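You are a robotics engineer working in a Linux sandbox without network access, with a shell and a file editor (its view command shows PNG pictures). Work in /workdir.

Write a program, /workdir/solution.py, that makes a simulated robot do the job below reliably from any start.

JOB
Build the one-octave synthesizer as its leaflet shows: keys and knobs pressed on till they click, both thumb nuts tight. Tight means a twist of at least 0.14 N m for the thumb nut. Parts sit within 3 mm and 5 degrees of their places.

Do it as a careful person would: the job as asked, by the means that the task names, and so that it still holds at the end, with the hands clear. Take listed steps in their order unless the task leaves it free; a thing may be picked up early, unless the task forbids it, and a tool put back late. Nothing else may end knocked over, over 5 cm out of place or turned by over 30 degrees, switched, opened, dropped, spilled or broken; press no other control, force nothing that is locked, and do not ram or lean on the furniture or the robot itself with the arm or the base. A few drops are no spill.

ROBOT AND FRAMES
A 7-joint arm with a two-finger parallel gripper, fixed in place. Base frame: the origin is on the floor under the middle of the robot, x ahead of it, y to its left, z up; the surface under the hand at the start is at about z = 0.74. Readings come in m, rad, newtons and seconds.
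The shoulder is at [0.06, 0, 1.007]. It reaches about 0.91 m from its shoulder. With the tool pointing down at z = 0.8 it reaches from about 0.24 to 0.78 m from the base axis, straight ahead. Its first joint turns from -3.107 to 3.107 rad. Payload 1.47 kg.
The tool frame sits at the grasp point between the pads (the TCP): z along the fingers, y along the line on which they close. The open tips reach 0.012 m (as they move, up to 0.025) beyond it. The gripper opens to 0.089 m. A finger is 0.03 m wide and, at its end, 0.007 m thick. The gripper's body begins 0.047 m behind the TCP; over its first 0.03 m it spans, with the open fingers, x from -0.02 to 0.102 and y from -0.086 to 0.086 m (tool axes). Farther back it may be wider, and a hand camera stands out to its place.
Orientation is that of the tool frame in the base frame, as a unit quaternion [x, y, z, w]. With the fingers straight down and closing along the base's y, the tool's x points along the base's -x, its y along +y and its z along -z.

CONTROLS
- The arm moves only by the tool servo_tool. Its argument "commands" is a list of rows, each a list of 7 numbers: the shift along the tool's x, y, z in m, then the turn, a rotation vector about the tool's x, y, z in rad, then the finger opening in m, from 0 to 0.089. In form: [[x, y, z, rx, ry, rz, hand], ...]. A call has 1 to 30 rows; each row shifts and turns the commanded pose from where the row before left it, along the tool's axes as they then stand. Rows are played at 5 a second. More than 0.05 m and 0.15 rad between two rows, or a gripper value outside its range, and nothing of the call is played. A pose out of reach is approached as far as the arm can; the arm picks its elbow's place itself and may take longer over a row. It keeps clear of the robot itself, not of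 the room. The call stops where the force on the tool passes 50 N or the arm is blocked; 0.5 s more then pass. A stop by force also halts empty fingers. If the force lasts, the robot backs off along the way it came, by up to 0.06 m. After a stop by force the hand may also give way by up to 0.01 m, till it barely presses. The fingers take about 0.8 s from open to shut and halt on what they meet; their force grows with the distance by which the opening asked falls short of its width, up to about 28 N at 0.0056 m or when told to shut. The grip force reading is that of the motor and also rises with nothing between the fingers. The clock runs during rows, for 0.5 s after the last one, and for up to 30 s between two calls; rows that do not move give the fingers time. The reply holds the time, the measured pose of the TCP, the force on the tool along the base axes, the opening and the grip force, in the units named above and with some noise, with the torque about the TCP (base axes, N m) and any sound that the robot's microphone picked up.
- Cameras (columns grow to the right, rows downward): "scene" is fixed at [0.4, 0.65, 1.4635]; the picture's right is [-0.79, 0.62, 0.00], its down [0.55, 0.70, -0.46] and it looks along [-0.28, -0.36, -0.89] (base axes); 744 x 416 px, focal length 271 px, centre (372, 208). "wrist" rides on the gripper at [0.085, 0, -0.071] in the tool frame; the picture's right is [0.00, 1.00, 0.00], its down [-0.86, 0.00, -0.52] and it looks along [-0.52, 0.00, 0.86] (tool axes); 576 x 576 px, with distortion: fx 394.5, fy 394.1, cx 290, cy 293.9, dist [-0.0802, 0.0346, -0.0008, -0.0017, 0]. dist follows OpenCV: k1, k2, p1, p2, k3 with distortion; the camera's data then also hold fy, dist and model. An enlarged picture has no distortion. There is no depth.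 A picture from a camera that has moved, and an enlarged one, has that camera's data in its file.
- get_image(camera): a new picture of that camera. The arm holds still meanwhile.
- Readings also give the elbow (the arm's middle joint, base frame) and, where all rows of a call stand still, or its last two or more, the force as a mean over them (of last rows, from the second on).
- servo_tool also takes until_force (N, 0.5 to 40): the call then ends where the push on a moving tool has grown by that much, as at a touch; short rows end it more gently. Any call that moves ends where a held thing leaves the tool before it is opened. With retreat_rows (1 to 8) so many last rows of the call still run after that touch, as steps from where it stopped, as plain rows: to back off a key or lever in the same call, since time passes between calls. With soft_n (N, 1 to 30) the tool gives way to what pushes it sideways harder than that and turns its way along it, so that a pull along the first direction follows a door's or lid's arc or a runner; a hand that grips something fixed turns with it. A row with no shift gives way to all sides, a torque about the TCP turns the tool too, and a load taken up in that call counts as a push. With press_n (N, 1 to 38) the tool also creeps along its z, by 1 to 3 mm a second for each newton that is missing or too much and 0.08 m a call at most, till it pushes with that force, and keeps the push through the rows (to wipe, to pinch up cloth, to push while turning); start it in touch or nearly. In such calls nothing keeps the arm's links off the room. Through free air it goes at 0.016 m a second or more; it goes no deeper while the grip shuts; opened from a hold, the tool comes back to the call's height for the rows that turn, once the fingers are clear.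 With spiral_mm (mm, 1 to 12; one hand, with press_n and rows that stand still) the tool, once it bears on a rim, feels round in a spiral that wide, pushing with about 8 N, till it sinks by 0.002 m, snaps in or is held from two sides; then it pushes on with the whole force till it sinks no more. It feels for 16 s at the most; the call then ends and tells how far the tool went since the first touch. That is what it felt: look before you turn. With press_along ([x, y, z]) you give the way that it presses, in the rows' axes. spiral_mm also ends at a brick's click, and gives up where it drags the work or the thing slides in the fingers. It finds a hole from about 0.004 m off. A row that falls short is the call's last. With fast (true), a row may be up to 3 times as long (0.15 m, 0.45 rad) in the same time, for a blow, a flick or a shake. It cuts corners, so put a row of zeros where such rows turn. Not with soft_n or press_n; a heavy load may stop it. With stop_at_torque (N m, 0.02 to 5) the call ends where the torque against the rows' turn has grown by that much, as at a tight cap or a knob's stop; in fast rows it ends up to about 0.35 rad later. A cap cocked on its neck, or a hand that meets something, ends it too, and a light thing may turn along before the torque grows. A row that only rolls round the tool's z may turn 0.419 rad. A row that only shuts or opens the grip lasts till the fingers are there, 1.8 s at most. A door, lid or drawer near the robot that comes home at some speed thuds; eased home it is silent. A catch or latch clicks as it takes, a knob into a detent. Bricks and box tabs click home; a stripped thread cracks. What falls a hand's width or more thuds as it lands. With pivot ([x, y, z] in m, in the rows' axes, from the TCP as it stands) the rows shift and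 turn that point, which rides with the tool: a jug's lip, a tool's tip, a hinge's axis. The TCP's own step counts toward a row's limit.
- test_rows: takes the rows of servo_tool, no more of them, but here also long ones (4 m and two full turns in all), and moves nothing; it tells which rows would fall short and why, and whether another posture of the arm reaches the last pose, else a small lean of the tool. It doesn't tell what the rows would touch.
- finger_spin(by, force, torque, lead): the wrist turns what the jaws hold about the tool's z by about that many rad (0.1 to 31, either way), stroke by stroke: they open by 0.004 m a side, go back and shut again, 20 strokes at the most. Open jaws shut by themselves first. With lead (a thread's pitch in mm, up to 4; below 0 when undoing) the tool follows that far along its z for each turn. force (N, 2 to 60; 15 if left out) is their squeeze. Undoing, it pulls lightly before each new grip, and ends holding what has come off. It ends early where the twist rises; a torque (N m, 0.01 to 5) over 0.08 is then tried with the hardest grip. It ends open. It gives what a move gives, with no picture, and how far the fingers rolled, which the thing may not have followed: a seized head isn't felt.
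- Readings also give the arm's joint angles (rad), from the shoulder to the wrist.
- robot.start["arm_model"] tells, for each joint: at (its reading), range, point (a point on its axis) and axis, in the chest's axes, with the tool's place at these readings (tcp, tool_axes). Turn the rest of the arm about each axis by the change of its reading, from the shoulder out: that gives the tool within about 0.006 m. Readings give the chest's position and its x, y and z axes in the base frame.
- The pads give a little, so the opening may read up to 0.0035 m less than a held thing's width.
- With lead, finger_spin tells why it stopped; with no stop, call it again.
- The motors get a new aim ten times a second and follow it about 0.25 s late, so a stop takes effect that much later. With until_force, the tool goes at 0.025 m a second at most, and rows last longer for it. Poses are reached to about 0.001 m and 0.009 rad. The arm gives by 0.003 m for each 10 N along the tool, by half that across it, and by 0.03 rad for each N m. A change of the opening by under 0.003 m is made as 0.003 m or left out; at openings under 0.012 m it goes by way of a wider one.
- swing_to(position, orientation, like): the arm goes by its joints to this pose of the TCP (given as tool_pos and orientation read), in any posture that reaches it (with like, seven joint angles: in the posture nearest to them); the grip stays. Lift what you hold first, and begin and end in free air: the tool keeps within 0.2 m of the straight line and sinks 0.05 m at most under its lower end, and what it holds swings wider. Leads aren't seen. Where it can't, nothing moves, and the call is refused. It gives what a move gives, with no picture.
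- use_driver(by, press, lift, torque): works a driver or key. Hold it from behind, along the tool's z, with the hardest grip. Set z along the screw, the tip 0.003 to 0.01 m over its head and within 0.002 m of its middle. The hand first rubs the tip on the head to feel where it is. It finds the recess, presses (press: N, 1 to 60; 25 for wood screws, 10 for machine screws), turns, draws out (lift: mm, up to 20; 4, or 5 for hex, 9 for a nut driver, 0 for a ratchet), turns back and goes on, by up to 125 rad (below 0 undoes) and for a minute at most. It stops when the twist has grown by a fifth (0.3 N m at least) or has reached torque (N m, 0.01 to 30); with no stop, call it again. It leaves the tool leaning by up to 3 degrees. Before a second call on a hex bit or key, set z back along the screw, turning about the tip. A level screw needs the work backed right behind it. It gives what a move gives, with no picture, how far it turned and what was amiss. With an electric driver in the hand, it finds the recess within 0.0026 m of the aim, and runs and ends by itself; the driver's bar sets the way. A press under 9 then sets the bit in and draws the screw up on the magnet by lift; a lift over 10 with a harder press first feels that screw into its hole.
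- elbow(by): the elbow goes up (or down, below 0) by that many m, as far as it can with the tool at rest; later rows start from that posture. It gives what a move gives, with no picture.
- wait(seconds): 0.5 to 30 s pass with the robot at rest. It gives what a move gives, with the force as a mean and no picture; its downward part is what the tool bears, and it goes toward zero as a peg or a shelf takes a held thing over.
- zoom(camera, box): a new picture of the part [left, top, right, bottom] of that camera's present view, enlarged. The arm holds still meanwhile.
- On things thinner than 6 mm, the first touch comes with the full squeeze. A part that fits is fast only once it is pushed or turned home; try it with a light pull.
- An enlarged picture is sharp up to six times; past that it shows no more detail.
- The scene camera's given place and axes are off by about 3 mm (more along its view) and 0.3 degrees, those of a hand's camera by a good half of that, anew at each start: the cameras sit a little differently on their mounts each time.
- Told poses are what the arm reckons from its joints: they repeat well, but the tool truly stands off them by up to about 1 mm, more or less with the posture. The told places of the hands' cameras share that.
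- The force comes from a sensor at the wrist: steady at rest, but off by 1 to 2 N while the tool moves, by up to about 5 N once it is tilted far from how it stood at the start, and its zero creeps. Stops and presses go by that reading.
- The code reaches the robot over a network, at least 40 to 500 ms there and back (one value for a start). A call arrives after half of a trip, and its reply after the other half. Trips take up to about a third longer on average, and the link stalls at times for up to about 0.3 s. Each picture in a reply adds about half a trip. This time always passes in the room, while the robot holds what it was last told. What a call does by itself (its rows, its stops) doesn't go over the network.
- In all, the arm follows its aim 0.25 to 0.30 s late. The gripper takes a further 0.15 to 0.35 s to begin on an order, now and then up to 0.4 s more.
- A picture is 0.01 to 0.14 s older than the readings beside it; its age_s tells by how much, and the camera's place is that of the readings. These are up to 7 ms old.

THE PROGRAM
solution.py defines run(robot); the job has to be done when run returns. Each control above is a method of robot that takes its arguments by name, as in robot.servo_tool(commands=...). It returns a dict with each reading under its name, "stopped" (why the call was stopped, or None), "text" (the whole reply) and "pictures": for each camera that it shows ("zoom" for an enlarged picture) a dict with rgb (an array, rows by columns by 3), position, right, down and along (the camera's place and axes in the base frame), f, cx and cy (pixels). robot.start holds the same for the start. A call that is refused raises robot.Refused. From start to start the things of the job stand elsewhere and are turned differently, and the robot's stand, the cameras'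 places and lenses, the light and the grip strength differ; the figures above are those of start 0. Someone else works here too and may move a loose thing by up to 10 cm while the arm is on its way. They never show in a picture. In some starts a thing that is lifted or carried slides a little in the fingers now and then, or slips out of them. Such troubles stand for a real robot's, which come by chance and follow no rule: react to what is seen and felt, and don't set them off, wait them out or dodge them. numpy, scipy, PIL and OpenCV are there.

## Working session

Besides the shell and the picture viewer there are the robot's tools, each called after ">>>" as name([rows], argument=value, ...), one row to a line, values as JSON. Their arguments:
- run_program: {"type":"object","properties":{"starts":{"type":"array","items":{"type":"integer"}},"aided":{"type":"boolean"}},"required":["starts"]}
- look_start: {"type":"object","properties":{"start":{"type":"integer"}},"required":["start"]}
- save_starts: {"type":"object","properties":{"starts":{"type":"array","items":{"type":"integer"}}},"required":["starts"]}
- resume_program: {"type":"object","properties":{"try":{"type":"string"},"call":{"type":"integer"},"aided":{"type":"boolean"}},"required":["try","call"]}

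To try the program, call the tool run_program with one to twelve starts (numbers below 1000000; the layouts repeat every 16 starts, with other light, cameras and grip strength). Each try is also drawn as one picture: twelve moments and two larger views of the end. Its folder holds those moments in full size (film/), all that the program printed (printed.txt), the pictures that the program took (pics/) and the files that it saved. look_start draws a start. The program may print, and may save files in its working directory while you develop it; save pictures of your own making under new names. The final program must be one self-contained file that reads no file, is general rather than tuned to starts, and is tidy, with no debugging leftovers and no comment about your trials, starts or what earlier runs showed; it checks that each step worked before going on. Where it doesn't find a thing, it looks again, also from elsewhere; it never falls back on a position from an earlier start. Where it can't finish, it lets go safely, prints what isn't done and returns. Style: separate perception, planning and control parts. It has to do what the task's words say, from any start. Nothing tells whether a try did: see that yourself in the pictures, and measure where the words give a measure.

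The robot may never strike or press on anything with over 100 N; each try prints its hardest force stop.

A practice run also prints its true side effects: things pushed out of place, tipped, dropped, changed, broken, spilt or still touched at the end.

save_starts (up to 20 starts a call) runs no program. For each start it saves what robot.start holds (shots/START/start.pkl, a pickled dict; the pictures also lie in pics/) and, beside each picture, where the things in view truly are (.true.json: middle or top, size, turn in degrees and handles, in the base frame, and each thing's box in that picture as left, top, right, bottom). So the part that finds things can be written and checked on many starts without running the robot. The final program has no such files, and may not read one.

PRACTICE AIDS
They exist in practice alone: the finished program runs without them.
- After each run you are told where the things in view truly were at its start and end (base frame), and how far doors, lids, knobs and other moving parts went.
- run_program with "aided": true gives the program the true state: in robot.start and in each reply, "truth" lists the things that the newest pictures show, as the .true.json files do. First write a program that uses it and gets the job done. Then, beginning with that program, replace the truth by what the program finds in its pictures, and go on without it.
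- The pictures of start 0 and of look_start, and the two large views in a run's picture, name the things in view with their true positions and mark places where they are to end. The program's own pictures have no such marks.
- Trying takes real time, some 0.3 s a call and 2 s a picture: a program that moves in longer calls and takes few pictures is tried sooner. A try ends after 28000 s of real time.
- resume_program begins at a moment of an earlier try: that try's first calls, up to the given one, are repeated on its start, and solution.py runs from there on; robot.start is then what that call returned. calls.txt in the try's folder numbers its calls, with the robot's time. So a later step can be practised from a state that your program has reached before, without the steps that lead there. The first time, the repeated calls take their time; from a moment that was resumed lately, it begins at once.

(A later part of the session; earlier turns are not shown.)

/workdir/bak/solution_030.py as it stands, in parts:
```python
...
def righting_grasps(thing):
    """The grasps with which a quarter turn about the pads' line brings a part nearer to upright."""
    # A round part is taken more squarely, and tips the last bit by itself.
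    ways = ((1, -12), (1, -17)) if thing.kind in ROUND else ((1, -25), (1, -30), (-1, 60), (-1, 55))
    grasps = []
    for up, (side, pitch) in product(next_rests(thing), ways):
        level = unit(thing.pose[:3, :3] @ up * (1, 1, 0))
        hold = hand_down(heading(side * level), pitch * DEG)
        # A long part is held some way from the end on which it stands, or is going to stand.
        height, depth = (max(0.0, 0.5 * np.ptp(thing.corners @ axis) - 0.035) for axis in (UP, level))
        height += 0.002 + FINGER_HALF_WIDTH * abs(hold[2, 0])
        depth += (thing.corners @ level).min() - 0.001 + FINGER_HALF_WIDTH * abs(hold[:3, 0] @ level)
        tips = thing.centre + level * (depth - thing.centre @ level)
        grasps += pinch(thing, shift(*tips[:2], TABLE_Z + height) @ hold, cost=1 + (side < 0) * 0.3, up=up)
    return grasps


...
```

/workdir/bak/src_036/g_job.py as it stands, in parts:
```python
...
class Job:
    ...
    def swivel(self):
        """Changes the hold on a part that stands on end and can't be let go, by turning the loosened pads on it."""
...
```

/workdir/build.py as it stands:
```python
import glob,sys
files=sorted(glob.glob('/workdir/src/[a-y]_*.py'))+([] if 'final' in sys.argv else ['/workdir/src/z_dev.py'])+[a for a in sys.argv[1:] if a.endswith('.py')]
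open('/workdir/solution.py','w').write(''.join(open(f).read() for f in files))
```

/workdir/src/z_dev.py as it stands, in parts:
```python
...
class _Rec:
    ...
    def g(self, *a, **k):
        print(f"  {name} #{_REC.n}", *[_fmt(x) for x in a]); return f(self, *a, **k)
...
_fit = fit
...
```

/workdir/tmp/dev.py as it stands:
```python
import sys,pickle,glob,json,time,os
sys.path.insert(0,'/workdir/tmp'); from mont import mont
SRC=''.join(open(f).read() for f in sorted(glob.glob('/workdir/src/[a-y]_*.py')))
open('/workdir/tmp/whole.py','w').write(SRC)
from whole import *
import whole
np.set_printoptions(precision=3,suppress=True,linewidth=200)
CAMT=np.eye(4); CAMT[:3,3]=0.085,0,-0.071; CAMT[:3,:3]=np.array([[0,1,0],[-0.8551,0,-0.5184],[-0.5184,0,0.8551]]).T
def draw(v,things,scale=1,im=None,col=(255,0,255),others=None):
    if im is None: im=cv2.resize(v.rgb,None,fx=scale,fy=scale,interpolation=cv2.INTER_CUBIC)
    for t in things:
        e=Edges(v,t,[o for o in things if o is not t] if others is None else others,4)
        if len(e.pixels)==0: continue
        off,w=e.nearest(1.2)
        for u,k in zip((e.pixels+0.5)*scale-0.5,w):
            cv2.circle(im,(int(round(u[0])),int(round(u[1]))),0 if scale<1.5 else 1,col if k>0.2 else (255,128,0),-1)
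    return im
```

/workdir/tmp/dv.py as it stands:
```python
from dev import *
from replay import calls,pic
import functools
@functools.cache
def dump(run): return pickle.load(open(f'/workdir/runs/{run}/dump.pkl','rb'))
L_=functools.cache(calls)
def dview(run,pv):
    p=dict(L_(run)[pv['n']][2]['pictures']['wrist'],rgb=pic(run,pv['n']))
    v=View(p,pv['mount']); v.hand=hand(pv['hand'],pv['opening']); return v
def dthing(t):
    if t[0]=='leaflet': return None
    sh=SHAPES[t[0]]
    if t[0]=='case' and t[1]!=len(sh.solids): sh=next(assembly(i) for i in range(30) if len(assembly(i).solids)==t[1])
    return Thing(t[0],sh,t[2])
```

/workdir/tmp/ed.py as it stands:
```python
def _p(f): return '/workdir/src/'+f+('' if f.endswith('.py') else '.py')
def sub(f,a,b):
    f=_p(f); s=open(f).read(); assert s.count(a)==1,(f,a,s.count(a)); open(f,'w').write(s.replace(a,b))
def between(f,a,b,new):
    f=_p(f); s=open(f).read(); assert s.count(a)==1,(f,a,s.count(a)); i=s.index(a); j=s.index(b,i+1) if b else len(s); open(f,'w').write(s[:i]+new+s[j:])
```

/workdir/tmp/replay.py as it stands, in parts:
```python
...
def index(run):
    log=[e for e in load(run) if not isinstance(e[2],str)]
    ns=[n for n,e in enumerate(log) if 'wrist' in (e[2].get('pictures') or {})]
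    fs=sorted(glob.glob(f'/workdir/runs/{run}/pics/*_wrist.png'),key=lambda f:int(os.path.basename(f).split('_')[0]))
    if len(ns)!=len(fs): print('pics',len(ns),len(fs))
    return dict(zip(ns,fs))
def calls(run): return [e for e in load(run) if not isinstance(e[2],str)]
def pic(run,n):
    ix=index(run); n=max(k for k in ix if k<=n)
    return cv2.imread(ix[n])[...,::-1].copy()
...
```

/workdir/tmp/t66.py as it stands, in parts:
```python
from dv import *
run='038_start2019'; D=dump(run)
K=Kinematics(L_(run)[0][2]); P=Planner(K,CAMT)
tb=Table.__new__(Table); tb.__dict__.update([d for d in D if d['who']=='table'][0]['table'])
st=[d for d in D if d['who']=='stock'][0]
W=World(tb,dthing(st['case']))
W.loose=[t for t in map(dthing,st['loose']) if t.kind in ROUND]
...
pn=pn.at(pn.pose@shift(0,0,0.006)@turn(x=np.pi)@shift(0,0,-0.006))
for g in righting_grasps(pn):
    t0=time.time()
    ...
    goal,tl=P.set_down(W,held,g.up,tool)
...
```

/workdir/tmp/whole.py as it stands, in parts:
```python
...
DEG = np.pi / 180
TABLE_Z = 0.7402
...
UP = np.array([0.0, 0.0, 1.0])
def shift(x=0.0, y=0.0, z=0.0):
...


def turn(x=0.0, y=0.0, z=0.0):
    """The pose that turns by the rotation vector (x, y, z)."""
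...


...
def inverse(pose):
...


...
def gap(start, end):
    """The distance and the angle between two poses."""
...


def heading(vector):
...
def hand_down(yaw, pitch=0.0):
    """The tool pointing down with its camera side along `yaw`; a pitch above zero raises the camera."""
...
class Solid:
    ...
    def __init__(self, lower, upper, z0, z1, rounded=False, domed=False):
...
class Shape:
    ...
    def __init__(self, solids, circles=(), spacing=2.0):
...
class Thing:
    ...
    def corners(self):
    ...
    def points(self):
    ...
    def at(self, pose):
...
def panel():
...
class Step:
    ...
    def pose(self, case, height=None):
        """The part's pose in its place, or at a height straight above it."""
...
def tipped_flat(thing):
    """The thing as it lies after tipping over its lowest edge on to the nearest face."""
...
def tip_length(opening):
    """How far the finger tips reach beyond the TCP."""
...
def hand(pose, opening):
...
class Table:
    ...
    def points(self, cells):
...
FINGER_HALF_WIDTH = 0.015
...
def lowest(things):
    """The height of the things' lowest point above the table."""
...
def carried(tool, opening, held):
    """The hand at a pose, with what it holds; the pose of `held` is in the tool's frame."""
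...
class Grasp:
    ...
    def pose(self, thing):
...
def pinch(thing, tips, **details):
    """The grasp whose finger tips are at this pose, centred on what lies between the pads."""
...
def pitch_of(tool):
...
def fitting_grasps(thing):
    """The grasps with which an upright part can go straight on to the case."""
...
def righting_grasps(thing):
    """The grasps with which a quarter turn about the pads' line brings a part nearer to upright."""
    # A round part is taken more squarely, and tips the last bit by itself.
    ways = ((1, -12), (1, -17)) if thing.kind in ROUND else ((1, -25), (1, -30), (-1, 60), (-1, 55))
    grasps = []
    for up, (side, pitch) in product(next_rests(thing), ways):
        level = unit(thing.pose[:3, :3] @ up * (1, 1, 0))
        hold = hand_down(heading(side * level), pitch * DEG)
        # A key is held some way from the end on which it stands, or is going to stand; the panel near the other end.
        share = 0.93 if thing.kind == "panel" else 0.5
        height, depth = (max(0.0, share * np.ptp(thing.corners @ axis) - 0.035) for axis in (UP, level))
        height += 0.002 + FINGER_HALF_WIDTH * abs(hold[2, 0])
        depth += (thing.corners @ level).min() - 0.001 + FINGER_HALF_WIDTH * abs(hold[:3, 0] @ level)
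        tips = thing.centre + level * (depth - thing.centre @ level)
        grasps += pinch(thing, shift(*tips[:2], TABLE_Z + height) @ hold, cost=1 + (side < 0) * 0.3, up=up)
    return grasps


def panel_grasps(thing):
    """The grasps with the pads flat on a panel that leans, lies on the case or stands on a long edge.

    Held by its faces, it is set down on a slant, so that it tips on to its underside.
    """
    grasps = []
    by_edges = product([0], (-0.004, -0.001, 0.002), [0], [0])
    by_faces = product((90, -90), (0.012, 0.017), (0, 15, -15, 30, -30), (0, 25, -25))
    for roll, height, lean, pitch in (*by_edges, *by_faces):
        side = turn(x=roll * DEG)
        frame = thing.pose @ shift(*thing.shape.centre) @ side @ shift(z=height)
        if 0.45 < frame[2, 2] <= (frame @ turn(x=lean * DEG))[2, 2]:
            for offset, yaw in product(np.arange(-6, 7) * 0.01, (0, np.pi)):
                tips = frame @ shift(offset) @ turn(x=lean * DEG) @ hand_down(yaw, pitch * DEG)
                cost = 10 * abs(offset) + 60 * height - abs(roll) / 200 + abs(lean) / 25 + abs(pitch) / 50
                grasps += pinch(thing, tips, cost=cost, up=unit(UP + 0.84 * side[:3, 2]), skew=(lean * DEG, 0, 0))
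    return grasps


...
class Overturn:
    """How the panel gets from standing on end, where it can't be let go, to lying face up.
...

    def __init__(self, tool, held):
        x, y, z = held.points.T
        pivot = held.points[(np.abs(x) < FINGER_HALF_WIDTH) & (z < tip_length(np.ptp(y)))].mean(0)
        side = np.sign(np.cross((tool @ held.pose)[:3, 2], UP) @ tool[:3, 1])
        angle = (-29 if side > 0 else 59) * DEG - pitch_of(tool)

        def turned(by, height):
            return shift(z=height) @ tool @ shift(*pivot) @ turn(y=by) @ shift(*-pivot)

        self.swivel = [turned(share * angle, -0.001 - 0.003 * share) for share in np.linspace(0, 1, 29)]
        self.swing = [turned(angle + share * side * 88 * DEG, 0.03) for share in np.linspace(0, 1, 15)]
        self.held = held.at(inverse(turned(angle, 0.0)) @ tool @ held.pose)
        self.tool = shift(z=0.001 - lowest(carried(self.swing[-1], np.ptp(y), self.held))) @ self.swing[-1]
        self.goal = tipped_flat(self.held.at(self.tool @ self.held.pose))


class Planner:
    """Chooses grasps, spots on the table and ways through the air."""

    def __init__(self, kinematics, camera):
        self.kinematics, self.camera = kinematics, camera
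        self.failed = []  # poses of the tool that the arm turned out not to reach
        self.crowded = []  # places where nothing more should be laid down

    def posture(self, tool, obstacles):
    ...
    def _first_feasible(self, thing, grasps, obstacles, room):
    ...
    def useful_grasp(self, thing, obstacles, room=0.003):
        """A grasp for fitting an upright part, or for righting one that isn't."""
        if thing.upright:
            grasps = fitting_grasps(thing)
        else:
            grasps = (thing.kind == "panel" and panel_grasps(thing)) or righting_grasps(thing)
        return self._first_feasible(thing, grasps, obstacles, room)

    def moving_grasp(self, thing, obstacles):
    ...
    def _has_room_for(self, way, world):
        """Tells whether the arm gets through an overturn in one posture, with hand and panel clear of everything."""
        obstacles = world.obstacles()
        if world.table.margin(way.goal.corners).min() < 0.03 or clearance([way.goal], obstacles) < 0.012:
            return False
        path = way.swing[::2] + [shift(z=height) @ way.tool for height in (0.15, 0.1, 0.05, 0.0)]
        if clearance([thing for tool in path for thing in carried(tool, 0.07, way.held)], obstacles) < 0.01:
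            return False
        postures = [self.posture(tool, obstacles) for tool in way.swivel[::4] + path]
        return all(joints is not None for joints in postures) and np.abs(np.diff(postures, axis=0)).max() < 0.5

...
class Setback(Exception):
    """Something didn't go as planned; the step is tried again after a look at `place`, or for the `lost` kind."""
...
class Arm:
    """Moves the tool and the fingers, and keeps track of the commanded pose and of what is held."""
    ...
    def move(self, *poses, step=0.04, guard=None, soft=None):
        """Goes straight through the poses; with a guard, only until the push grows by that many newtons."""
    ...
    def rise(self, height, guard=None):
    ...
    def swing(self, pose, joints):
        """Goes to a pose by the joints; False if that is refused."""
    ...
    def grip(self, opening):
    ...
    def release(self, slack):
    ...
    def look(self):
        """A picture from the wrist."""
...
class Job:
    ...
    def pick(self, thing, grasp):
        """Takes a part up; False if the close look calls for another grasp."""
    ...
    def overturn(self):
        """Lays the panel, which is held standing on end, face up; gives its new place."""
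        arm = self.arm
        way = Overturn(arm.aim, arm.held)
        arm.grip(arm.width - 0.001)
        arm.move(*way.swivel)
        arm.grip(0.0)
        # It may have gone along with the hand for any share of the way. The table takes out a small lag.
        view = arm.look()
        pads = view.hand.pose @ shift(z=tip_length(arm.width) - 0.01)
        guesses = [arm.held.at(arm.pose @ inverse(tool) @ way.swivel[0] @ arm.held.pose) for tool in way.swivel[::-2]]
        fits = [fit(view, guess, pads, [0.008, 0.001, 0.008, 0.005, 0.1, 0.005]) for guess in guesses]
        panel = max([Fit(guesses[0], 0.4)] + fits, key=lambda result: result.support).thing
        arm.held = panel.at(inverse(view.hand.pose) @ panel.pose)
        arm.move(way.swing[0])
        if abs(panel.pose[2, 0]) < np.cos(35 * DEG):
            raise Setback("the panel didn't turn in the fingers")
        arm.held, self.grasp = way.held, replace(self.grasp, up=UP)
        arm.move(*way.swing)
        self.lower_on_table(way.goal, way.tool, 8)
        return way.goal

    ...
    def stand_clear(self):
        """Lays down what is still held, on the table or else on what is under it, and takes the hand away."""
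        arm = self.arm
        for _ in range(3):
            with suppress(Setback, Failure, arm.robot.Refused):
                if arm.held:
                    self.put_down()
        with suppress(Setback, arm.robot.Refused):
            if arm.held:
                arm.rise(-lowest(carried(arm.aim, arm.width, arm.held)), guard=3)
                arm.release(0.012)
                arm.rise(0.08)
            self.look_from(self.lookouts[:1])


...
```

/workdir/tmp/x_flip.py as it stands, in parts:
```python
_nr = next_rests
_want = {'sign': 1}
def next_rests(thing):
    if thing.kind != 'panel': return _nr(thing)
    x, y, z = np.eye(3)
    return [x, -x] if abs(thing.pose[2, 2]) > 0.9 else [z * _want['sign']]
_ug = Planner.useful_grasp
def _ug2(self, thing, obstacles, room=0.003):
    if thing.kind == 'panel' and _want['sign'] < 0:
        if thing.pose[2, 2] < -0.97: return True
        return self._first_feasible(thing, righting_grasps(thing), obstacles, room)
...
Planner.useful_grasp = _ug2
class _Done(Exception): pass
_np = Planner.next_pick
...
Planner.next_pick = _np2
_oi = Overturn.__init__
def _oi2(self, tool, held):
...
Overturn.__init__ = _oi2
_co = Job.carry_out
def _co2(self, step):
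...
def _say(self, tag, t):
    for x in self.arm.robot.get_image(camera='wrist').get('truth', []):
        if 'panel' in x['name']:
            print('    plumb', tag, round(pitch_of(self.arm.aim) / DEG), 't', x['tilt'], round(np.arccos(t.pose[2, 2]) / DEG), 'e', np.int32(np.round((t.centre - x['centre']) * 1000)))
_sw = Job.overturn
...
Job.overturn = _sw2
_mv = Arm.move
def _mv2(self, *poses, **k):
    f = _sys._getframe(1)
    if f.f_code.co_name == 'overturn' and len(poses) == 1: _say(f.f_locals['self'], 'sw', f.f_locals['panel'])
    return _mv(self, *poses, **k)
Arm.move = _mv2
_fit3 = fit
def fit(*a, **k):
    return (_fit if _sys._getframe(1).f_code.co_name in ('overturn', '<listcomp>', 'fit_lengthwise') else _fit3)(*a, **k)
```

```bash
cd /workdir/tmp && cat > e1.py <<'E'
from ed import *
sub('g_job','''        if abs(panel.pose[2, 0]) < np.cos(35 * DEG):
''','''        if gap(arm.held.pose, way.held.pose)[1] > 35 * DEG:
''')
E
python3 e1.py && sed -i 's/np.arccos(t.pose\[2, 2\])/np.arccos(np.clip(t.pose[2, 2], -1, 1))/' x_flip.py && cat > fl.sh <<'E'
for d in runs/$1_*; do echo "== $d"; sed -n '/pick.*<panel/,$p' $d/out.txt | grep -E 'plumb|^panel|TURNED|inspect panel|thud|left the|Gave|Error' | sed -e 's/mm\[.*//' -e 's/.*left the.*/LEFT/' -e 's/^ *//' -e 's/fit #[0-9]* inspect panel //' -e 's/panel: //' -e 's/plumb //' -e 's/ e \[.*//' -e 's/TURNED \([0-9]\)/T\1/' -e 's/  */ /g' | cut -c1-60 | uniq -c | sed -e 's/^ *//' -e 's/^1 //' | tr '\n' '|' | cut -c1-${2:-1500}; echo; done
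E
cd .. && python3 build.py tmp/x_flip.py
```

```text
(no output)
```

>>> run_program(starts=[7,3,8,1,13], aided=true)

```text
start 7: the program ran to its end; ended at 1718 s after 1106 calls; force stops 0; side effects: oct panel is still touched; picture: runs/040_start7/film.png
truly, at the start (base frame, m): knob panel middle [0.708, 0.168, 0.746], turned -52.0 degrees; black piano key middle [0.663, 0.057, 0.746], turned -144.0 degrees; black piano key middle [0.755, -0.036, 0.746], turned 139.0 degrees; black piano key middle [0.585, 0.173, 0.746], turned 58.0 degrees; black piano key middle [0.612, -0.011, 0.746], turned -117.0 degrees; black piano key middle [0.884, 0.124, 0.746], turned 71.0 degrees; white cf piano key middle [0.125, 0.565, 0.749], turned 125.0 degrees; white dga piano key middle [0.145, 0.447, 0.749], turned -144.0 degrees; white eb piano key middle [0.235, 0.692, 0.749], turned 117.0 degrees; white cf piano key middle [0.208, 0.539, 0.749], turned -48.0 degrees; white dga piano key middle [0.374, 0.727, 0.749], turned -32.0 degrees; white dga piano key middle [0.503, 0.556, 0.749], turned -143.0 degrees; white eb piano key middle [0.346, 0.562, 0.749], turned -86.0 degrees; white end piano key middle [0.248, 0.483, 0.749], turned -24.0 degrees; thumb nut middle [0.377, 0.302, 0.747], turned 177.0 degrees; thumb nut middle [0.606, 0.463, 0.747], turned -178.0 degrees
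truly, at the end (base frame, m): knob panel middle [0.255, 0.509, 0.906], turned 21.0 degrees; black piano key middle [0.499, 0.372, 0.77], turned -46.0 degrees; white cf piano key middle [0.475, 0.365, 0.765], turned -45.0 degrees; white eb piano key middle [0.525, 0.315, 0.765], turned -45.0 degrees; white cf piano key middle [0.426, 0.415, 0.765], turned -45.0 degrees; white dga piano key middle [0.509, 0.331, 0.765], turned -45.0 degrees; white dga piano key middle [0.492, 0.348, 0.765], turned -45.0 degrees; white eb piano key middle [0.459, 0.381, 0.765], turned -45.0 degrees; white end piano key middle [0.542, 0.298, 0.765], turned -45.0 degrees; thumb nut middle [0.377, 0.302, 0.747], turned 177.0 degrees; red knob middle [0.441, 0.216, 0.749], turned -82.0 degrees; green knob middle [0.552, 0.134, 0.749], turned 135.0 degrees; key bed middle [0.495, 0.368, 0.77], turned -45.0 degrees; one-octave synthesizer leaflet middle [0.663, 0.643, 0.873], turned -34.0 degrees
solution.py:1478: RuntimeWarning: Mean of empty slice.
  pivot = held.points[(np.abs(x) < FINGER_HALF_WIDTH) & (z < tip_length(np.ptp(y)))].mean(0)
  ret = um.true_divide(
During handling of the above exception, another exception occurred: |  | Traceback (most recent call last): | ValueError: Found zero norm quaternions in `quat`. |  | cpu 112.367404625

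start 3: the program ran to its end; ended at 2805 s after 1515 calls; force stops 0; side effects: none; picture: runs/040_start3/film.png
truly, at the start (base frame, m): knob panel middle [0.58, 0.166, 0.746], turned -49.0 degrees; black piano key middle [0.262, 0.3, 0.746], turned 31.0 degrees; black piano key middle [0.569, 0.037, 0.746], turned 114.0 degrees; black piano key middle [0.809, 0.278, 0.746], turned -123.0 degrees; black piano key middle [0.703, 0.194, 0.746], turned -131.0 degrees; black piano key middle [0.708, 0.027, 0.746], turned -43.0 degrees; white cf piano key middle [0.336, 0.591, 0.749], turned -46.0 degrees; white dga piano key middle [0.135, 0.569, 0.749], turned -109.0 degrees; white eb piano key middle [0.221, 0.705, 0.749], turned -45.0 degrees; white cf piano key middle [0.055, 0.494, 0.749], turned -132.0 degrees; white dga piano key middle [0.292, 0.713, 0.749], turned -39.0 degrees; white dga piano key middle [0.373, 0.542, 0.749], turned -48.0 degrees; white eb piano key middle [0.301, 0.638, 0.749], turned -39.0 degrees; white end piano key middle [0.166, 0.427, 0.749], turned 153.0 degrees; thumb nut middle [0.407, 0.177, 0.747], turned -36.0 degrees; thumb nut middle [0.338, 0.223, 0.747], turned 161.0 degrees
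truly, at the end (base frame, m): knob panel middle [0.461, 0.404, 0.781], turned -45.0 degrees; black piano key middle [0.379, 0.422, 0.77], turned -46.0 degrees; black piano key middle [0.429, 0.372, 0.77], turned -45.0 degrees; black piano key middle [0.446, 0.355, 0.77], turned -45.0 degrees; black piano key middle [0.396, 0.405, 0.77], turned -45.0 degrees; black piano key middle [0.462, 0.339, 0.77], turned -45.0 degrees; white cf piano key middle [0.355, 0.415, 0.765], turned -45.0 degrees; white dga piano key middle [0.422, 0.348, 0.765], turned -45.0 degrees; white eb piano key middle [0.455, 0.315, 0.765], turned -45.0 degrees; white cf piano key middle [0.405, 0.365, 0.765], turned -45.0 degrees; white dga piano key middle [0.438, 0.332, 0.765], turned -45.0 degrees; white dga piano key middle [0.372, 0.398, 0.765], turned -45.0 degrees; white eb piano key middle [0.389, 0.382, 0.765], turned -45.0 degrees; white end piano key middle [0.472, 0.298, 0.765], turned -45.0 degrees; thumb nut middle [0.54, 0.332, 0.794], turned -59.0 degrees; thumb nut middle [0.39, 0.483, 0.794], turned 146.0 degrees
panel: the panel slipped out of the fingers | TURNED 6 1126 | panel: there is no free way | TURNED 7 1159 | The synthesizer is built. | cpu 142.080109597

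start 8: the program ran to its end; ended at 2237 s after 1303 calls; force stops 0; side effects: none; picture: runs/040_start8/film.png
truly, at the start (base frame, m): knob panel middle [0.554, 0.006, 0.746], turned -94.0 degrees; black piano key middle [0.433, -0.053, 0.746], turned -54.0 degrees; black piano key middle [0.349, 0.185, 0.746], turned 4.0 degrees; black piano key middle [0.411, -0.146, 0.746], turned 79.0 degrees; black piano key middle [0.311, -0.036, 0.746], turned -146.0 degrees; black piano key middle [0.42, 0.11, 0.746], turned -85.0 degrees; white cf piano key middle [0.571, 0.463, 0.749], turned -59.0 degrees; white dga piano key middle [0.461, 0.646, 0.749], turned 87.0 degrees; white eb piano key middle [0.39, 0.565, 0.749], turned 49.0 degrees; white cf piano key middle [0.507, 0.697, 0.749], turned 86.0 degrees; white dga piano key middle [0.424, 0.428, 0.749], turned -75.0 degrees; white dga piano key middle [0.608, 0.625, 0.749], turned 91.0 degrees; white eb piano key middle [0.625, 0.54, 0.749], turned -99.0 degrees; white end piano key middle [0.331, 0.424, 0.749], turned 8.0 degrees; thumb nut middle [0.426, 0.491, 0.747], turned -81.0 degrees; thumb nut middle [0.505, -0.173, 0.747], turned -55.0 degrees
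truly, at the end (base frame, m): knob panel middle [0.561, 0.26, 0.781], turned -90.0 degrees; black piano key middle [0.516, 0.26, 0.77], turned -90.0 degrees; black piano key middle [0.516, 0.307, 0.77], turned -90.0 degrees; black piano key middle [0.516, 0.236, 0.77], turned -90.0 degrees; black piano key middle [0.516, 0.213, 0.77], turned -90.0 degrees; black piano key middle [0.516, 0.33, 0.77], turned -90.0 degrees; white cf piano key middle [0.495, 0.342, 0.765], turned -90.0 degrees; white dga piano key middle [0.494, 0.225, 0.765], turned -91.0 degrees; white eb piano key middle [0.495, 0.295, 0.765], turned -90.0 degrees; white cf piano key middle [0.494, 0.272, 0.765], turned -90.0 degrees; white dga piano key middle [0.495, 0.319, 0.765], turned -90.0 degrees; white dga piano key middle [0.494, 0.248, 0.765], turned -90.0 degrees; white eb piano key middle [0.494, 0.201, 0.765], turned -91.0 degrees; white end piano key middle [0.494, 0.178, 0.765], turned -90.0 degrees; thumb nut middle [0.567, 0.366, 0.794], turned -174.0 degrees; thumb nut middle [0.566, 0.153, 0.794], turned -56.0 degrees
TURNED 4 924 | TURNED 5 954 | TURNED 6 984 | TURNED 7 1014 | The synthesizer is built. | cpu 90.395679659

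start 1: the program ran to its end; ended at 2402 s after 1443 calls; force stops 0; side effects: none; picture: runs/040_start1/film.png
truly, at the start (base frame, m): knob panel middle [0.735, -0.035, 0.746], turned 115.0 degrees; black piano key middle [0.636, -0.094, 0.746], turned 57.0 degrees; black piano key middle [0.563, -0.035, 0.746], turned -45.0 degrees; black piano key middle [0.604, 0.315, 0.746], turned 77.0 degrees; black piano key middle [0.372, 0.141, 0.746], turned -29.0 degrees; black piano key middle [0.508, 0.038, 0.746], turned 117.0 degrees; white cf piano key middle [0.48, 0.557, 0.749], turned -40.0 degrees; white dga piano key middle [0.202, 0.401, 0.749], turned -44.0 degrees; white eb piano key middle [0.257, 0.226, 0.749], turned -131.0 degrees; white cf piano key middle [0.118, 0.423, 0.749], turned 95.0 degrees; white dga piano key middle [0.323, 0.544, 0.749], turned -25.0 degrees; white dga piano key middle [0.308, 0.341, 0.749], turned -42.0 degrees; white eb piano key middle [0.19, 0.593, 0.749], turned -40.0 degrees; white end piano key middle [0.261, 0.391, 0.749], turned -52.0 degrees; thumb nut middle [0.668, 0.261, 0.747], turned -157.0 degrees; thumb nut middle [0.545, 0.379, 0.747], turned 178.0 degrees
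truly, at the end (base frame, m): knob panel middle [0.496, 0.296, 0.781], turned -45.0 degrees; black piano key middle [0.464, 0.265, 0.77], turned -44.0 degrees; black piano key middle [0.431, 0.299, 0.77], turned -45.0 degrees; black piano key middle [0.497, 0.232, 0.77], turned -45.0 degrees; black piano key middle [0.414, 0.315, 0.77], turned -46.0 degrees; black piano key middle [0.481, 0.249, 0.77], turned -45.0 degrees; white cf piano key middle [0.39, 0.308, 0.765], turned -45.0 degrees; white dga piano key middle [0.457, 0.242, 0.765], turned -45.0 degrees; white eb piano key middle [0.424, 0.275, 0.765], turned -45.0 degrees; white cf piano key middle [0.44, 0.258, 0.765], turned -45.0 degrees; white dga piano key middle [0.474, 0.225, 0.765], turned -45.0 degrees; white dga piano key middle [0.407, 0.292, 0.765], turned -45.0 degrees; white eb piano key middle [0.49, 0.209, 0.765], turned -45.0 degrees; white end piano key middle [0.507, 0.192, 0.765], turned -45.0 degrees; thumb nut middle [0.575, 0.226, 0.794], turned -166.0 degrees; thumb nut middle [0.424, 0.377, 0.794], turned 173.0 degrees
TURNED 4 1017 | TURNED 5 1046 | TURNED 6 1074 | TURNED 7 1107 | The synthesizer is built. | cpu 178.532107344

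start 13: the program ran to its end; ended at 2743 s after 1345 calls; force stops 0; side effects: none; picture: runs/040_start13/film.png
truly, at the start (base frame, m): knob panel middle [0.772, 0.148, 0.746], turned -145.0 degrees; black piano key middle [0.552, 0.259, 0.746], turned -35.0 degrees; black piano key middle [0.375, 0.207, 0.746], turned -61.0 degrees; black piano key middle [0.655, 0.328, 0.746], turned 55.0 degrees; black piano key middle [0.257, 0.32, 0.746], turned -60.0 degrees; black piano key middle [0.63, 0.225, 0.746], turned 173.0 degrees; white cf piano key middle [0.045, 0.496, 0.749], turned 47.0 degrees; white dga piano key middle [0.127, 0.537, 0.749], turned -45.0 degrees; white eb piano key middle [0.103, 0.659, 0.749], turned 143.0 degrees; white cf piano key middle [0.107, 0.575, 0.749], turned -44.0 degrees; white dga piano key middle [0.2, 0.676, 0.749], turned -38.0 degrees; white dga piano key middle [0.343, 0.585, 0.749], turned 132.0 degrees; white eb piano key middle [0.268, 0.676, 0.749], turned -46.0 degrees; white end piano key middle [0.212, 0.546, 0.749], turned -39.0 degrees; thumb nut middle [0.182, 0.409, 0.747], turned 23.0 degrees; thumb nut middle [0.539, 0.326, 0.747], turned 111.0 degrees
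truly, at the end (base frame, m): knob panel middle [0.424, 0.438, 0.781], turned -45.0 degrees; black piano key middle [0.392, 0.406, 0.77], turned -46.0 degrees; black piano key middle [0.359, 0.439, 0.77], turned -45.0 degrees; black piano key middle [0.426, 0.373, 0.77], turned -45.0 degrees; black piano key middle [0.343, 0.456, 0.77], turned -45.0 degrees; black piano key middle [0.409, 0.389, 0.77], turned -45.0 degrees; white cf piano key middle [0.369, 0.399, 0.765], turned -45.0 degrees; white dga piano key middle [0.385, 0.382, 0.765], turned -46.0 degrees; white eb piano key middle [0.418, 0.349, 0.765], turned -45.0 degrees; white cf piano key middle [0.319, 0.449, 0.765], turned -45.0 degrees; white dga piano key middle [0.402, 0.366, 0.765], turned -45.0 degrees; white dga piano key middle [0.336, 0.432, 0.765], turned -45.0 degrees; white eb piano key middle [0.352, 0.416, 0.765], turned -45.0 degrees; white end piano key middle [0.435, 0.332, 0.765], turned -45.0 degrees; thumb nut middle [0.504, 0.366, 0.794], turned -24.0 degrees; thumb nut middle [0.353, 0.517, 0.794], turned 155.0 degrees
panel: there is no free way | panel: the panel slipped out of the fingers | TURNED 7 1031 | panel: the panel isn't where it was seen | The synthesizer is built. | cpu 144.3083067
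```

```bash
cd /workdir && bash tmp/fl.sh 040 1500
```

```text
== runs/040_start1
s0.96 |sw -29 t 68 68|end 59 t 174 180|T0 863|s1.00 |sw -29 t 95 95|end 59 t 6 0|T1 893|s0.98 |sw -29 t 69 10|the panel didn't turn in the fingers|sw -29 t 113 90|end 59 t 167 180|T2 933|s0.69 |there is no free way|2 something is in the way on the table|LEFT|the panel slipped out of the fingers|T3 985|s0.97 |sw -29 t 89 88|end 59 t 177 180|T4 1017|s0.91 |sw 59 t 101 97|end -29 t 3 0|T5 1046|s0.89 |sw -29 t 69 68|end 59 t 174 180|T6 1074|s0.97 |sw 59 t 106 95|end -29 t 4 0|T7 1107|s0.98 |

== runs/040_start13
s0.88 |T0 765|s1.00 |sw -29 t 87 90|end 59 t 176 0|T1 796|s0.39 |the panel isn't where it was seen|T2 815|s0.92 |sw -29 t 89 90|end 59 t 2 0|T3 847|s0.93 |sw -29 t 67 67|end 59 t 174 180|T4 881|s0.89 |LEFT|the panel slipped out of the fingers|s0.89 |sw 59 t 103 97|end -29 t 4 0|T5 937|s0.80 |sw -29 t 90 90|end 59 t 178 180|T6 965|s0.90 |there is no free way|sw 59 t 102 107|LEFT|the panel slipped out of the fingers|s0.93 |sw -29 t 94 94|end 59 t 6 0|T7 1031|s0.47 |the panel isn't where it was seen|s0.84 |

== runs/040_start3
s0.97 |sw -29 t 85 85|end 59 t 173 180|T0 778|s0.88 |sw 59 t 93 100|something is in the way on the table|T1 821|s0.13 |the panel isn't where it was seen|T2 877|s1.00 |sw -29 t 94 95|end 59 t 7 0|T3 910|s0.94 |there is no free way|sw 59 t 0 90|the panel slipped out of the fingers|s0.93 |sw 59 t 0 90|the panel slipped out of the fingers|s0.94 |sw -29 t 90 90|end 59 t 178 180|T4 1022|s0.82 |sw 59 t 95 95|end -29 t 4 0|T5 1053|s0.92 |sw -29 t 20 31|the panel didn't turn in the fingers|sw -29 t 0 33|the panel slipped out of the fingers|s0.94 |sw -29 t 88 88|end 59 t 176 180|T6 1126|s0.85 |there is no free way|sw 59 t 91 96|end -29 t 3 0|T7 1159|s1.00 |

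== runs/040_start7
s0.98 |sw -29 t 68 68|LEFT|the panel slipped out of the fingers|T0 866|s0.91 |sw -29 t 92 91|end 59 t 4 0|T1 894|s0.52 |the panel isn't where it was seen|s0.98 |sw -29 t 81 81|end 59 t 174 180|T2 943|s1.00 |sw -29 t 94 94|end 59 t 6 0|T3 973|s0.97 |sw -29 t 71 71|end 59 t 174 180|T4 1005|s1.00 |sw -29 t 93 93|end 59 t 6 0|T5 1035|s0.98 |sw -29 t 91 91|end 59 t 176 180|T6 1068|s0.72 |there is no free way|LEFT|sw 33 t 101 89|the panel didn't turn in the fingers|sw -29 t 100 148|the panel didn't turn in the fingers|Gave up: Found zero norm quaternions in `quat`.|2 ValueError: Found zero norm quaternions in `quat`.|

== runs/040_start8
s0.85 |sw -29 t 90 90|end 59 t 178 180|T0 804|s0.96 |sw -29 t 89 90|end 59 t 1 0|T1 834|s0.94 |sw -29 t 90 90|end 59 t 178 180|T2 864|s1.00 |sw -29 t 90 90|end 59 t 2 0|T3 894|s0.95 |sw -29 t 90 90|end 59 t 178 180|T4 924|s0.94 |sw -29 t 90 90|end 59 t 2 0|T5 954|s0.98 |sw -29 t 89 89|end 59 t 178 180|T6 984|s0.92 |sw -29 t 92 92|end 59 t 4 0|T7 1014|s0.99 |
```

```bash
cd /workdir; cat > tmp/t67.py <<'E'
import sys,re,numpy as np
from replay import *
from scipy.spatial.transform import Rotation as R
ims=[]
for run in sys.argv[1:]:
    L=calls(run)
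    for n,(nm,k,r) in enumerate(L):
        if nm=='servo_tool' and len(k['commands'])>=29 and 'until_force' not in k and 0.04<k['commands'][0][6]<0.06:
            def t(i):
                for j in range(i,i+6):
                    for x in L[j][2].get('truth') or []:
                        if 'panel' in x['name']: return x['tilt']
            M=lambda r:R.from_quat(r['orientation']).as_matrix()
            p=lambda r:round(np.degrees(np.arctan2(M(r)[2,0],-M(r)[2,2])))
            a,b,c=L[n-2][2],L[n-1][2],r
            print(run[-2:],n,'p',p(a),p(c),'stop' if a['stopped'] else '-','Fz',a['ft_force'][2],b['ft_force'][2],c['ft_force'][2],'w',a['width'],b['width'],c['width'],'ask %.4f'%k['commands'][0][6],'g',a['grip_force'],c['grip_force'],'z %.0f'%(a['tool_pos'][2]*1000-740),'t',t(n))
E
cd tmp; python3 t67.py 040_start1 040_start3 040_start7 040_start8
```

```text
t1 852 p 60 -29 - Fz -1.5 -0.1 0.9 w 0.0559 0.0559 0.0559 ask 0.0549 g 23.6 3.8 z 206 t 69
t1 882 p 60 -29 - Fz -1.1 0.6 2.8 w 0.0559 0.0559 0.0559 ask 0.0549 g 25.1 3.8 z 208 t 95
t1 912 p 60 -29 - Fz -1.5 0.2 1.2 w 0.0559 0.0559 0.0559 ask 0.0549 g 25.2 3.8 z 208 t 69
t1 922 p 51 -29 - Fz -1.2 0.5 1.6 w 0.0559 0.0564 0.0559 ask 0.0549 g 26.9 4.3 z 209 t 113
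t1 1006 p 60 -29 - Fz -1.4 0.1 2.5 w 0.0559 0.0559 0.0559 ask 0.0549 g 23.7 3.5 z 206 t 89
t1 1035 p -30 58 - Fz -0.9 -0.1 -0.9 w 0.0559 0.0559 0.0559 ask 0.0549 g 25.0 3.7 z 208 t 100
t1 1063 p 60 -29 - Fz -1.1 0.5 -0.7 w 0.0559 0.0559 0.0559 ask 0.0549 g 25.2 4.3 z 207 t 69
t1 1096 p -30 59 - Fz -1.2 0.3 -1.9 w 0.0559 0.0559 0.0559 ask 0.0549 g 25.1 4.4 z 209 t 106
t3 767 p 60 -29 - Fz 0.5 0.4 1.8 w 0.056 0.056 0.056 ask 0.0550 g 24.0 3.6 z 206 t 85
t3 796 p -30 59 - Fz -0.4 -0.3 -1.5 w 0.056 0.056 0.056 ask 0.0550 g 22.4 4.4 z 209 t 93
t3 899 p 60 -29 - Fz -1.0 -1.2 2.4 w 0.056 0.056 0.056 ask 0.0550 g 23.6 3.7 z 207 t 94
t3 932 p -30 59 - Fz -1.3 0.1 -0.1 w 0.056 0.0553 0.0553 ask 0.0550 g 25.0 0.0 z 209 t 0
t3 972 p -30 59 - Fz -1.0 0.3 -0.9 w 0.056 0.0549 0.0549 ask 0.0550 g 25.0 0.0 z 210 t 0
t3 1011 p 61 -29 - Fz -1.3 -1.2 2.6 w 0.056 0.056 0.056 ask 0.0550 g 23.8 4.3 z 208 t 90
t3 1042 p -30 59 - Fz -1.9 -2.0 -0.8 w 0.056 0.056 0.056 ask 0.0550 g 22.3 4.3 z 210 t 95
t3 1070 p 60 -29 - Fz -1.2 0.3 -1.7 w 0.056 0.0651 0.0655 ask 0.0550 g 25.1 17.3 z 207 t 20
t3 1115 p 65 -29 - Fz -1.0 0.4 2.5 w 0.056 0.056 0.056 ask 0.0550 g 24.8 3.7 z 205 t 88
t3 1148 p -30 59 - Fz 1.0 0.3 -0.1 w 0.056 0.056 0.056 ask 0.0550 g 24.9 2.7 z 211 t 91
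t7 846 p 65 -29 - Fz -1.4 -1.5 -1.0 w 0.056 0.056 0.056 ask 0.0550 g 20.5 3.1 z 206 t 68
t7 883 p 60 -29 - Fz -2.3 -2.4 1.7 w 0.056 0.056 0.056 ask 0.0550 g 21.1 3.9 z 207 t 91
t7 932 p 60 -29 - Fz -2.1 -2.1 0.1 w 0.056 0.056 0.056 ask 0.0550 g 20.8 3.0 z 208 t 81
t7 962 p 60 -29 - Fz -2.8 -2.6 1.8 w 0.056 0.056 0.056 ask 0.0550 g 20.6 3.2 z 207 t 94
t7 994 p 60 -29 - Fz -2.2 -2.1 -0.2 w 0.056 0.056 0.056 ask 0.0550 g 21.1 2.8 z 208 t 72
t7 1024 p 60 -29 - Fz -2.3 -2.2 1.7 w 0.056 0.056 0.056 ask 0.0550 g 20.6 3.1 z 207 t 93
t7 1057 p 60 -29 - Fz -0.7 -1.0 0.9 w 0.056 0.056 0.056 ask 0.0550 g 20.6 3.2 z 210 t 91
t7 1089 p 60 33 - Fz -2.3 -0.9 -2.3 w 0.056 0.056 0.056 ask 0.0550 g 20.9 2.2 z 206 t 103
t7 1100 p 32 -29 - Fz -2.4 -2.4 -2.6 w 0.056 0.056 0.056 ask 0.0550 g 21.8 2.9 z 214 t 100
t8 793 p 60 -29 - Fz -0.5 -0.6 2.2 w 0.056 0.056 0.056 ask 0.0550 g 24.0 3.7 z 205 t 90
t8 823 p 60 -29 - Fz -0.8 1.3 1.7 w 0.056 0.056 0.056 ask 0.0550 g 25.5 4.2 z 206 t 89
t8 853 p 60 -29 - Fz -0.9 1.0 1.2 w 0.056 0.056 0.056 ask 0.0550 g 25.1 3.7 z 206 t 90
t8 883 p 60 -29 - Fz -0.7 1.4 2.0 w 0.056 0.056 0.056 ask 0.0550 g 25.1 4.0 z 207 t 90
t8 913 p 60 -29 - Fz -0.9 0.6 1.7 w 0.056 0.056 0.056 ask 0.0550 g 25.7 4.0 z 206 t 90
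t8 943 p 60 -29 - Fz -0.8 0.7 -0.1 w 0.056 0.056 0.056 ask 0.0550 g 25.1 3.0 z 206 t 90
t8 973 p 60 -29 - Fz -0.8 -0.8 0.0 w 0.056 0.056 0.056 ask 0.0550 g 22.5 4.1 z 206 t 89
t8 1003 p 60 -29 - Fz -0.7 1.2 -0.2 w 0.056 0.056 0.056 ask 0.0550 g 25.4 2.7 z 207 t 92
```

```bash
cd /workdir/tmp && cat > t68.py <<'E'
from dv import *
ims=[]
for run,ns in (('040_start13',(765,769)),('040_start8',(781,))):
  for d in dump(run):
    if d['who']=='inspect' and d['out'][0]=='panel' and min(abs(d['n']-n) for n in ns)<3:
        v=dview(run,d['view']); b=dthing(d['thing']); print(run,d['n'],b.pose[2,2],dthing(d['out']).pose[2,2])
        ims.append(cv2.resize(draw(v,[dthing(d['out'])]),(380,380)))
for run,n in (('040_start3',936),('040_start3',1074),('040_start1',916),('040_start1',886),('040_start1',1039)):
    ims.append(cv2.resize(pic(run,n),(380,380)))
while len(ims)%4: ims.append(ims[0]*0)
cv2.imwrite('m.png',np.vstack([np.hstack(ims[i:i+4]) for i in range(0,len(ims),4)])[...,::-1])
E
python3 t68.py
```

```text
040_start13 765 0.9999999999999999 -1.0
040_start13 768 -1.0 -1.0
040_start8 780 0.9999999999999999 1.0
```

View /workdir/tmp/m.png

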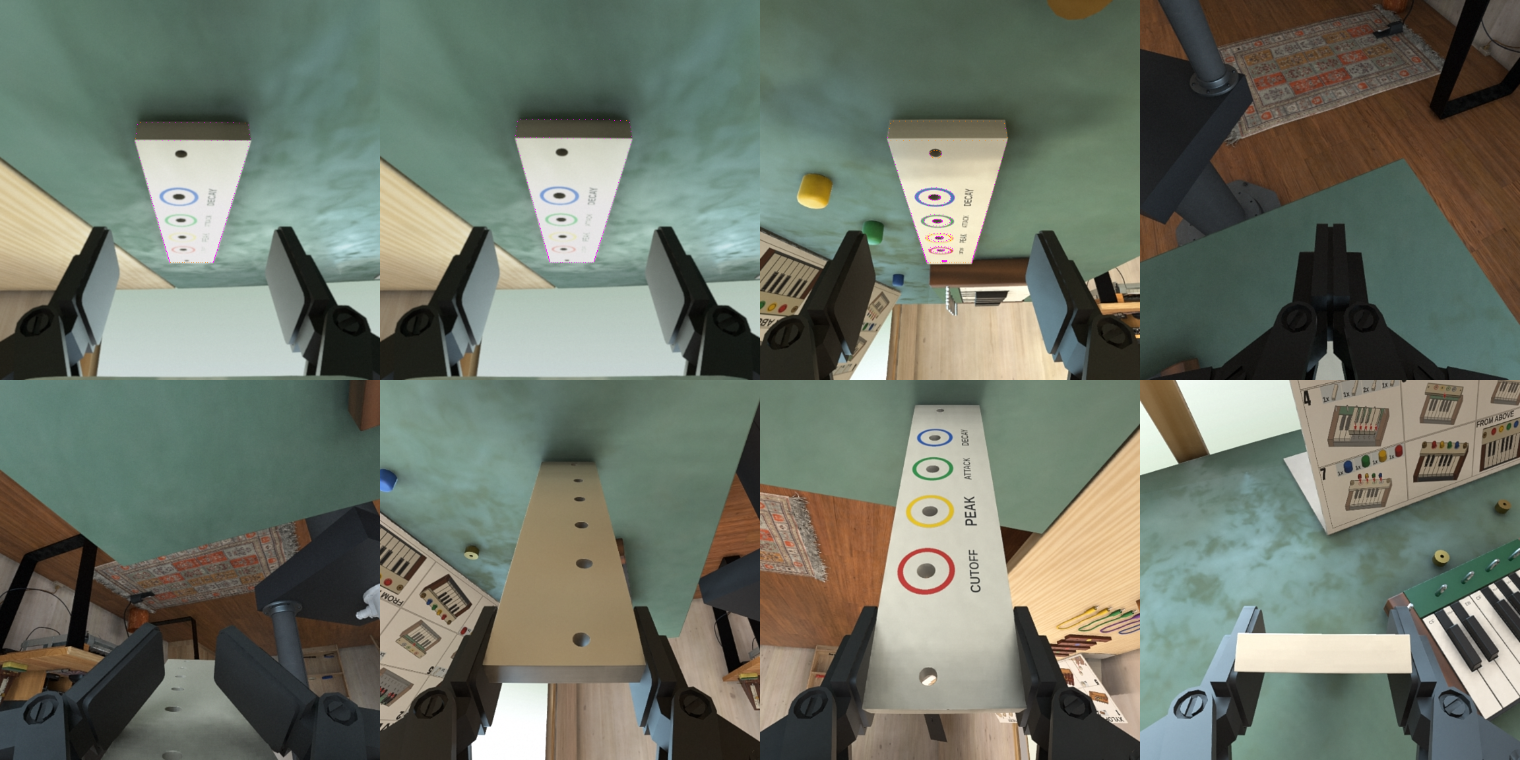

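```bash
cd /workdir/tmp && cat > e1.py <<'E'
from ed import *
sub('e_plan','''        # A key is held some way from the end on which it stands, or is going to stand; the panel near the other end.
        share = 0.93 if thing.kind == "panel" else 0.5
        height, depth = (max(0.0, share * np.ptp(thing.corners @ axis) - 0.035) for axis in (UP, level))
''','''        # A long part is held some way from the end on which it stands, or is going to stand.
        height, depth = (max(0.0, 0.5 * np.ptp(thing.corners @ axis) - 0.035) for axis in (UP, level))
''')
sub('e_plan','''def panel_grasps(thing):''','''def overturning_grasps(thing):
    """The grasps near one end of a panel that lies face down, by which it is stood on its other end."""
    grasps = []
    for end, pitch in product((1, -1), (0, -15 * DEG)):
        along = end * thing.pose[:3, 0]
        hold = hand_down(heading(along), pitch)
        tips = shift(*(thing.centre + 0.08 * along)[:2], TABLE_Z + 0.002 + FINGER_HALF_WIDTH * abs(hold[2, 0]))
        grasps += pinch(thing, tips @ hold, cost=1 + abs(pitch), up=np.array([end, 0.0, 0.0]))
    return grasps


def panel_grasps(thing):''')
sub('e_plan','''            grasps = fitting_grasps(thing)
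        else:
''','''            grasps = fitting_grasps(thing)
        elif thing.kind == "panel" and thing.pose[2, 2] < -0.97:
            grasps = overturning_grasps(thing)
        else:
''')
between('e_plan','''    def __init__(self, tool, held):
        x, y, z = held.points.T''','''class Planner:''','''    def __init__(self, tool, held):
        opening = np.ptp(held.corners[:, 1])
        self.pivot = shift(z=tip_length(opening) - 0.007)
        angle = -29 * DEG - pitch_of(tool)

        def turned(by, height):
            return shift(z=height) @ tool @ self.pivot @ turn(y=by) @ inverse(self.pivot)

        self.swivel = [turned(share * angle, -0.003 * share) for share in np.linspace(0, 1, 9)]
        self.swing = [turned(angle + share * 88 * DEG, 0.03) for share in np.linspace(0, 1, 9)]
        self.held = held.at(inverse(turned(angle, 0.0)) @ tool @ held.pose)
        self.tool = shift(z=0.001 - lowest(carried(self.swing[-1], opening, self.held))) @ self.swing[-1]
        self.goal = tipped_flat(self.held.at(self.tool @ self.held.pose))


''')
sub('e_plan','path = way.swing[::2] + [','path = way.swing + [')
sub('e_plan','for tool in way.swivel[::4] + path]','for tool in way.swivel + path]')
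between('g_job','''        way = Overturn(arm.aim, arm.held)
''','''        arm.held, self.grasp = way.held''','''        arm.rise(-0.004, guard=3)
        way = Overturn(arm.aim, arm.held)
        arm.grip(arm.width - 0.001)
        for pose in way.swivel[1:]:  # one by one, as a call may end where the panel turns in the fingers
            arm.move(pose)
        arm.grip(0.0)
        # It may have gone along with the hand for a part of the way; lowering it will take out a small lag.
        view = arm.look()
        pads, reach = view.hand.pose @ way.pivot, [0.008, 0.001, 0.008, 0.005, 0.1, 0.005]
        guesses = [way.held.at(pads @ turn(y=-lag * DEG) @ inverse(way.pivot) @ way.held.pose) for lag in (0, 12, 24)]
        if all(fit(view, guess, pads, reach).support < 0.35 for guess in guesses):
            arm.release(0.012)
            arm.rise(0.08)
            raise Setback("the panel didn't turn in the fingers", way.goal.centre, "panel")
''')
sub('g_job','''            with suppress(Setback, Failure, arm.robot.Refused):
''','''            with suppress(Exception):
''')
E
python3 e1.py && python3 - <<'E'
s=open('x_flip.py').read()
a=s.index('_nr = next_rests'); b=s.index('class _Done')
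s=s[:a]+'''_want = {'sign': 1}
_ug = Planner.useful_grasp
def _ug2(self, thing, obstacles, room=0.003):
    if thing.kind == 'panel' and _want['sign'] < 0:
        if thing.pose[2, 2] < -0.97: return True
        if thing.upright: return self._first_feasible(thing, overturning_grasps(thing), obstacles, room)
    return _ug(self, thing, obstacles, room)
Planner.useful_grasp = _ug2
'''+s[b:]
a=s.index('_oi = Overturn'); b=s.index('_co = Job')
s=s[:a]+s[b:]
a=s.index('_mv = Arm.move'); b=s.index('_fit3 = fit')
s=s[:a]+'''_mv = Arm.move
def _mv2(self, *poses, **k):
    f = _sys._getframe(1); L = f.f_locals
    if f.f_code.co_name == 'overturn' and len(poses) > 1:
        _say(L['self'], 'sw %.2f' % max(_fit(L['view'], g, L['pads'], L['reach']).support for g in L['guesses']), L['guesses'][0])
        print('    lags', [round(np.arccos(g.pose[2, 2]) / DEG) for g in L['guesses']])
    return _mv(self, *poses, **k)
Arm.move = _mv2
'''+s[b:].replace("'<listcomp>',","'<listcomp>', '<genexpr>',")
open('x_flip.py','w').write(s)
E
sed -i 's/righting_grasps(pn)/overturning_grasps(pn)/' t66.py && cat >> t66.py <<'E'
    print([round(np.arccos((w.swivel[-1]@w.pivot@turn(y=-lag*DEG)@inverse(w.pivot)@w.held.pose)[2,2])/DEG) for lag in (0,12,24)])
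E
python3 t66.py; cd .. && python3 build.py tmp/x_flip.py && awk 'length>120' src/[a-y]_*.py
```

```text
0 90 -29 59 [-0.  0.  1.] [0.678 0.178 0.746] drop 7.6 0.4s
[90, 102, 114]
-15 75 -29 59 [0. 0. 1.] [0.677 0.176 0.746] drop 11.2 0.4s
[90, 102, 114]
0 90 -29 59 [0. 0. 1.] [0.684 0.12  0.746] drop 7.6 1.2s
[90, 102, 114]
-15 75 -29 59 [0. 0. 1.] [0.683 0.121 0.746] drop 11.2 1.3s
[90, 102, 114]
```

```bash
cd /workdir/tmp && cat > e1.py <<'E'
from ed import *
sub('g_job','''        arm.rise(-0.004, guard=3)
''','''        arm.move(shift(z=-0.004) @ arm.aim, step=0.001, guard=3)
''')
E
python3 e1.py && cd .. && python3 build.py tmp/x_flip.py
```

```text
(no output)
```

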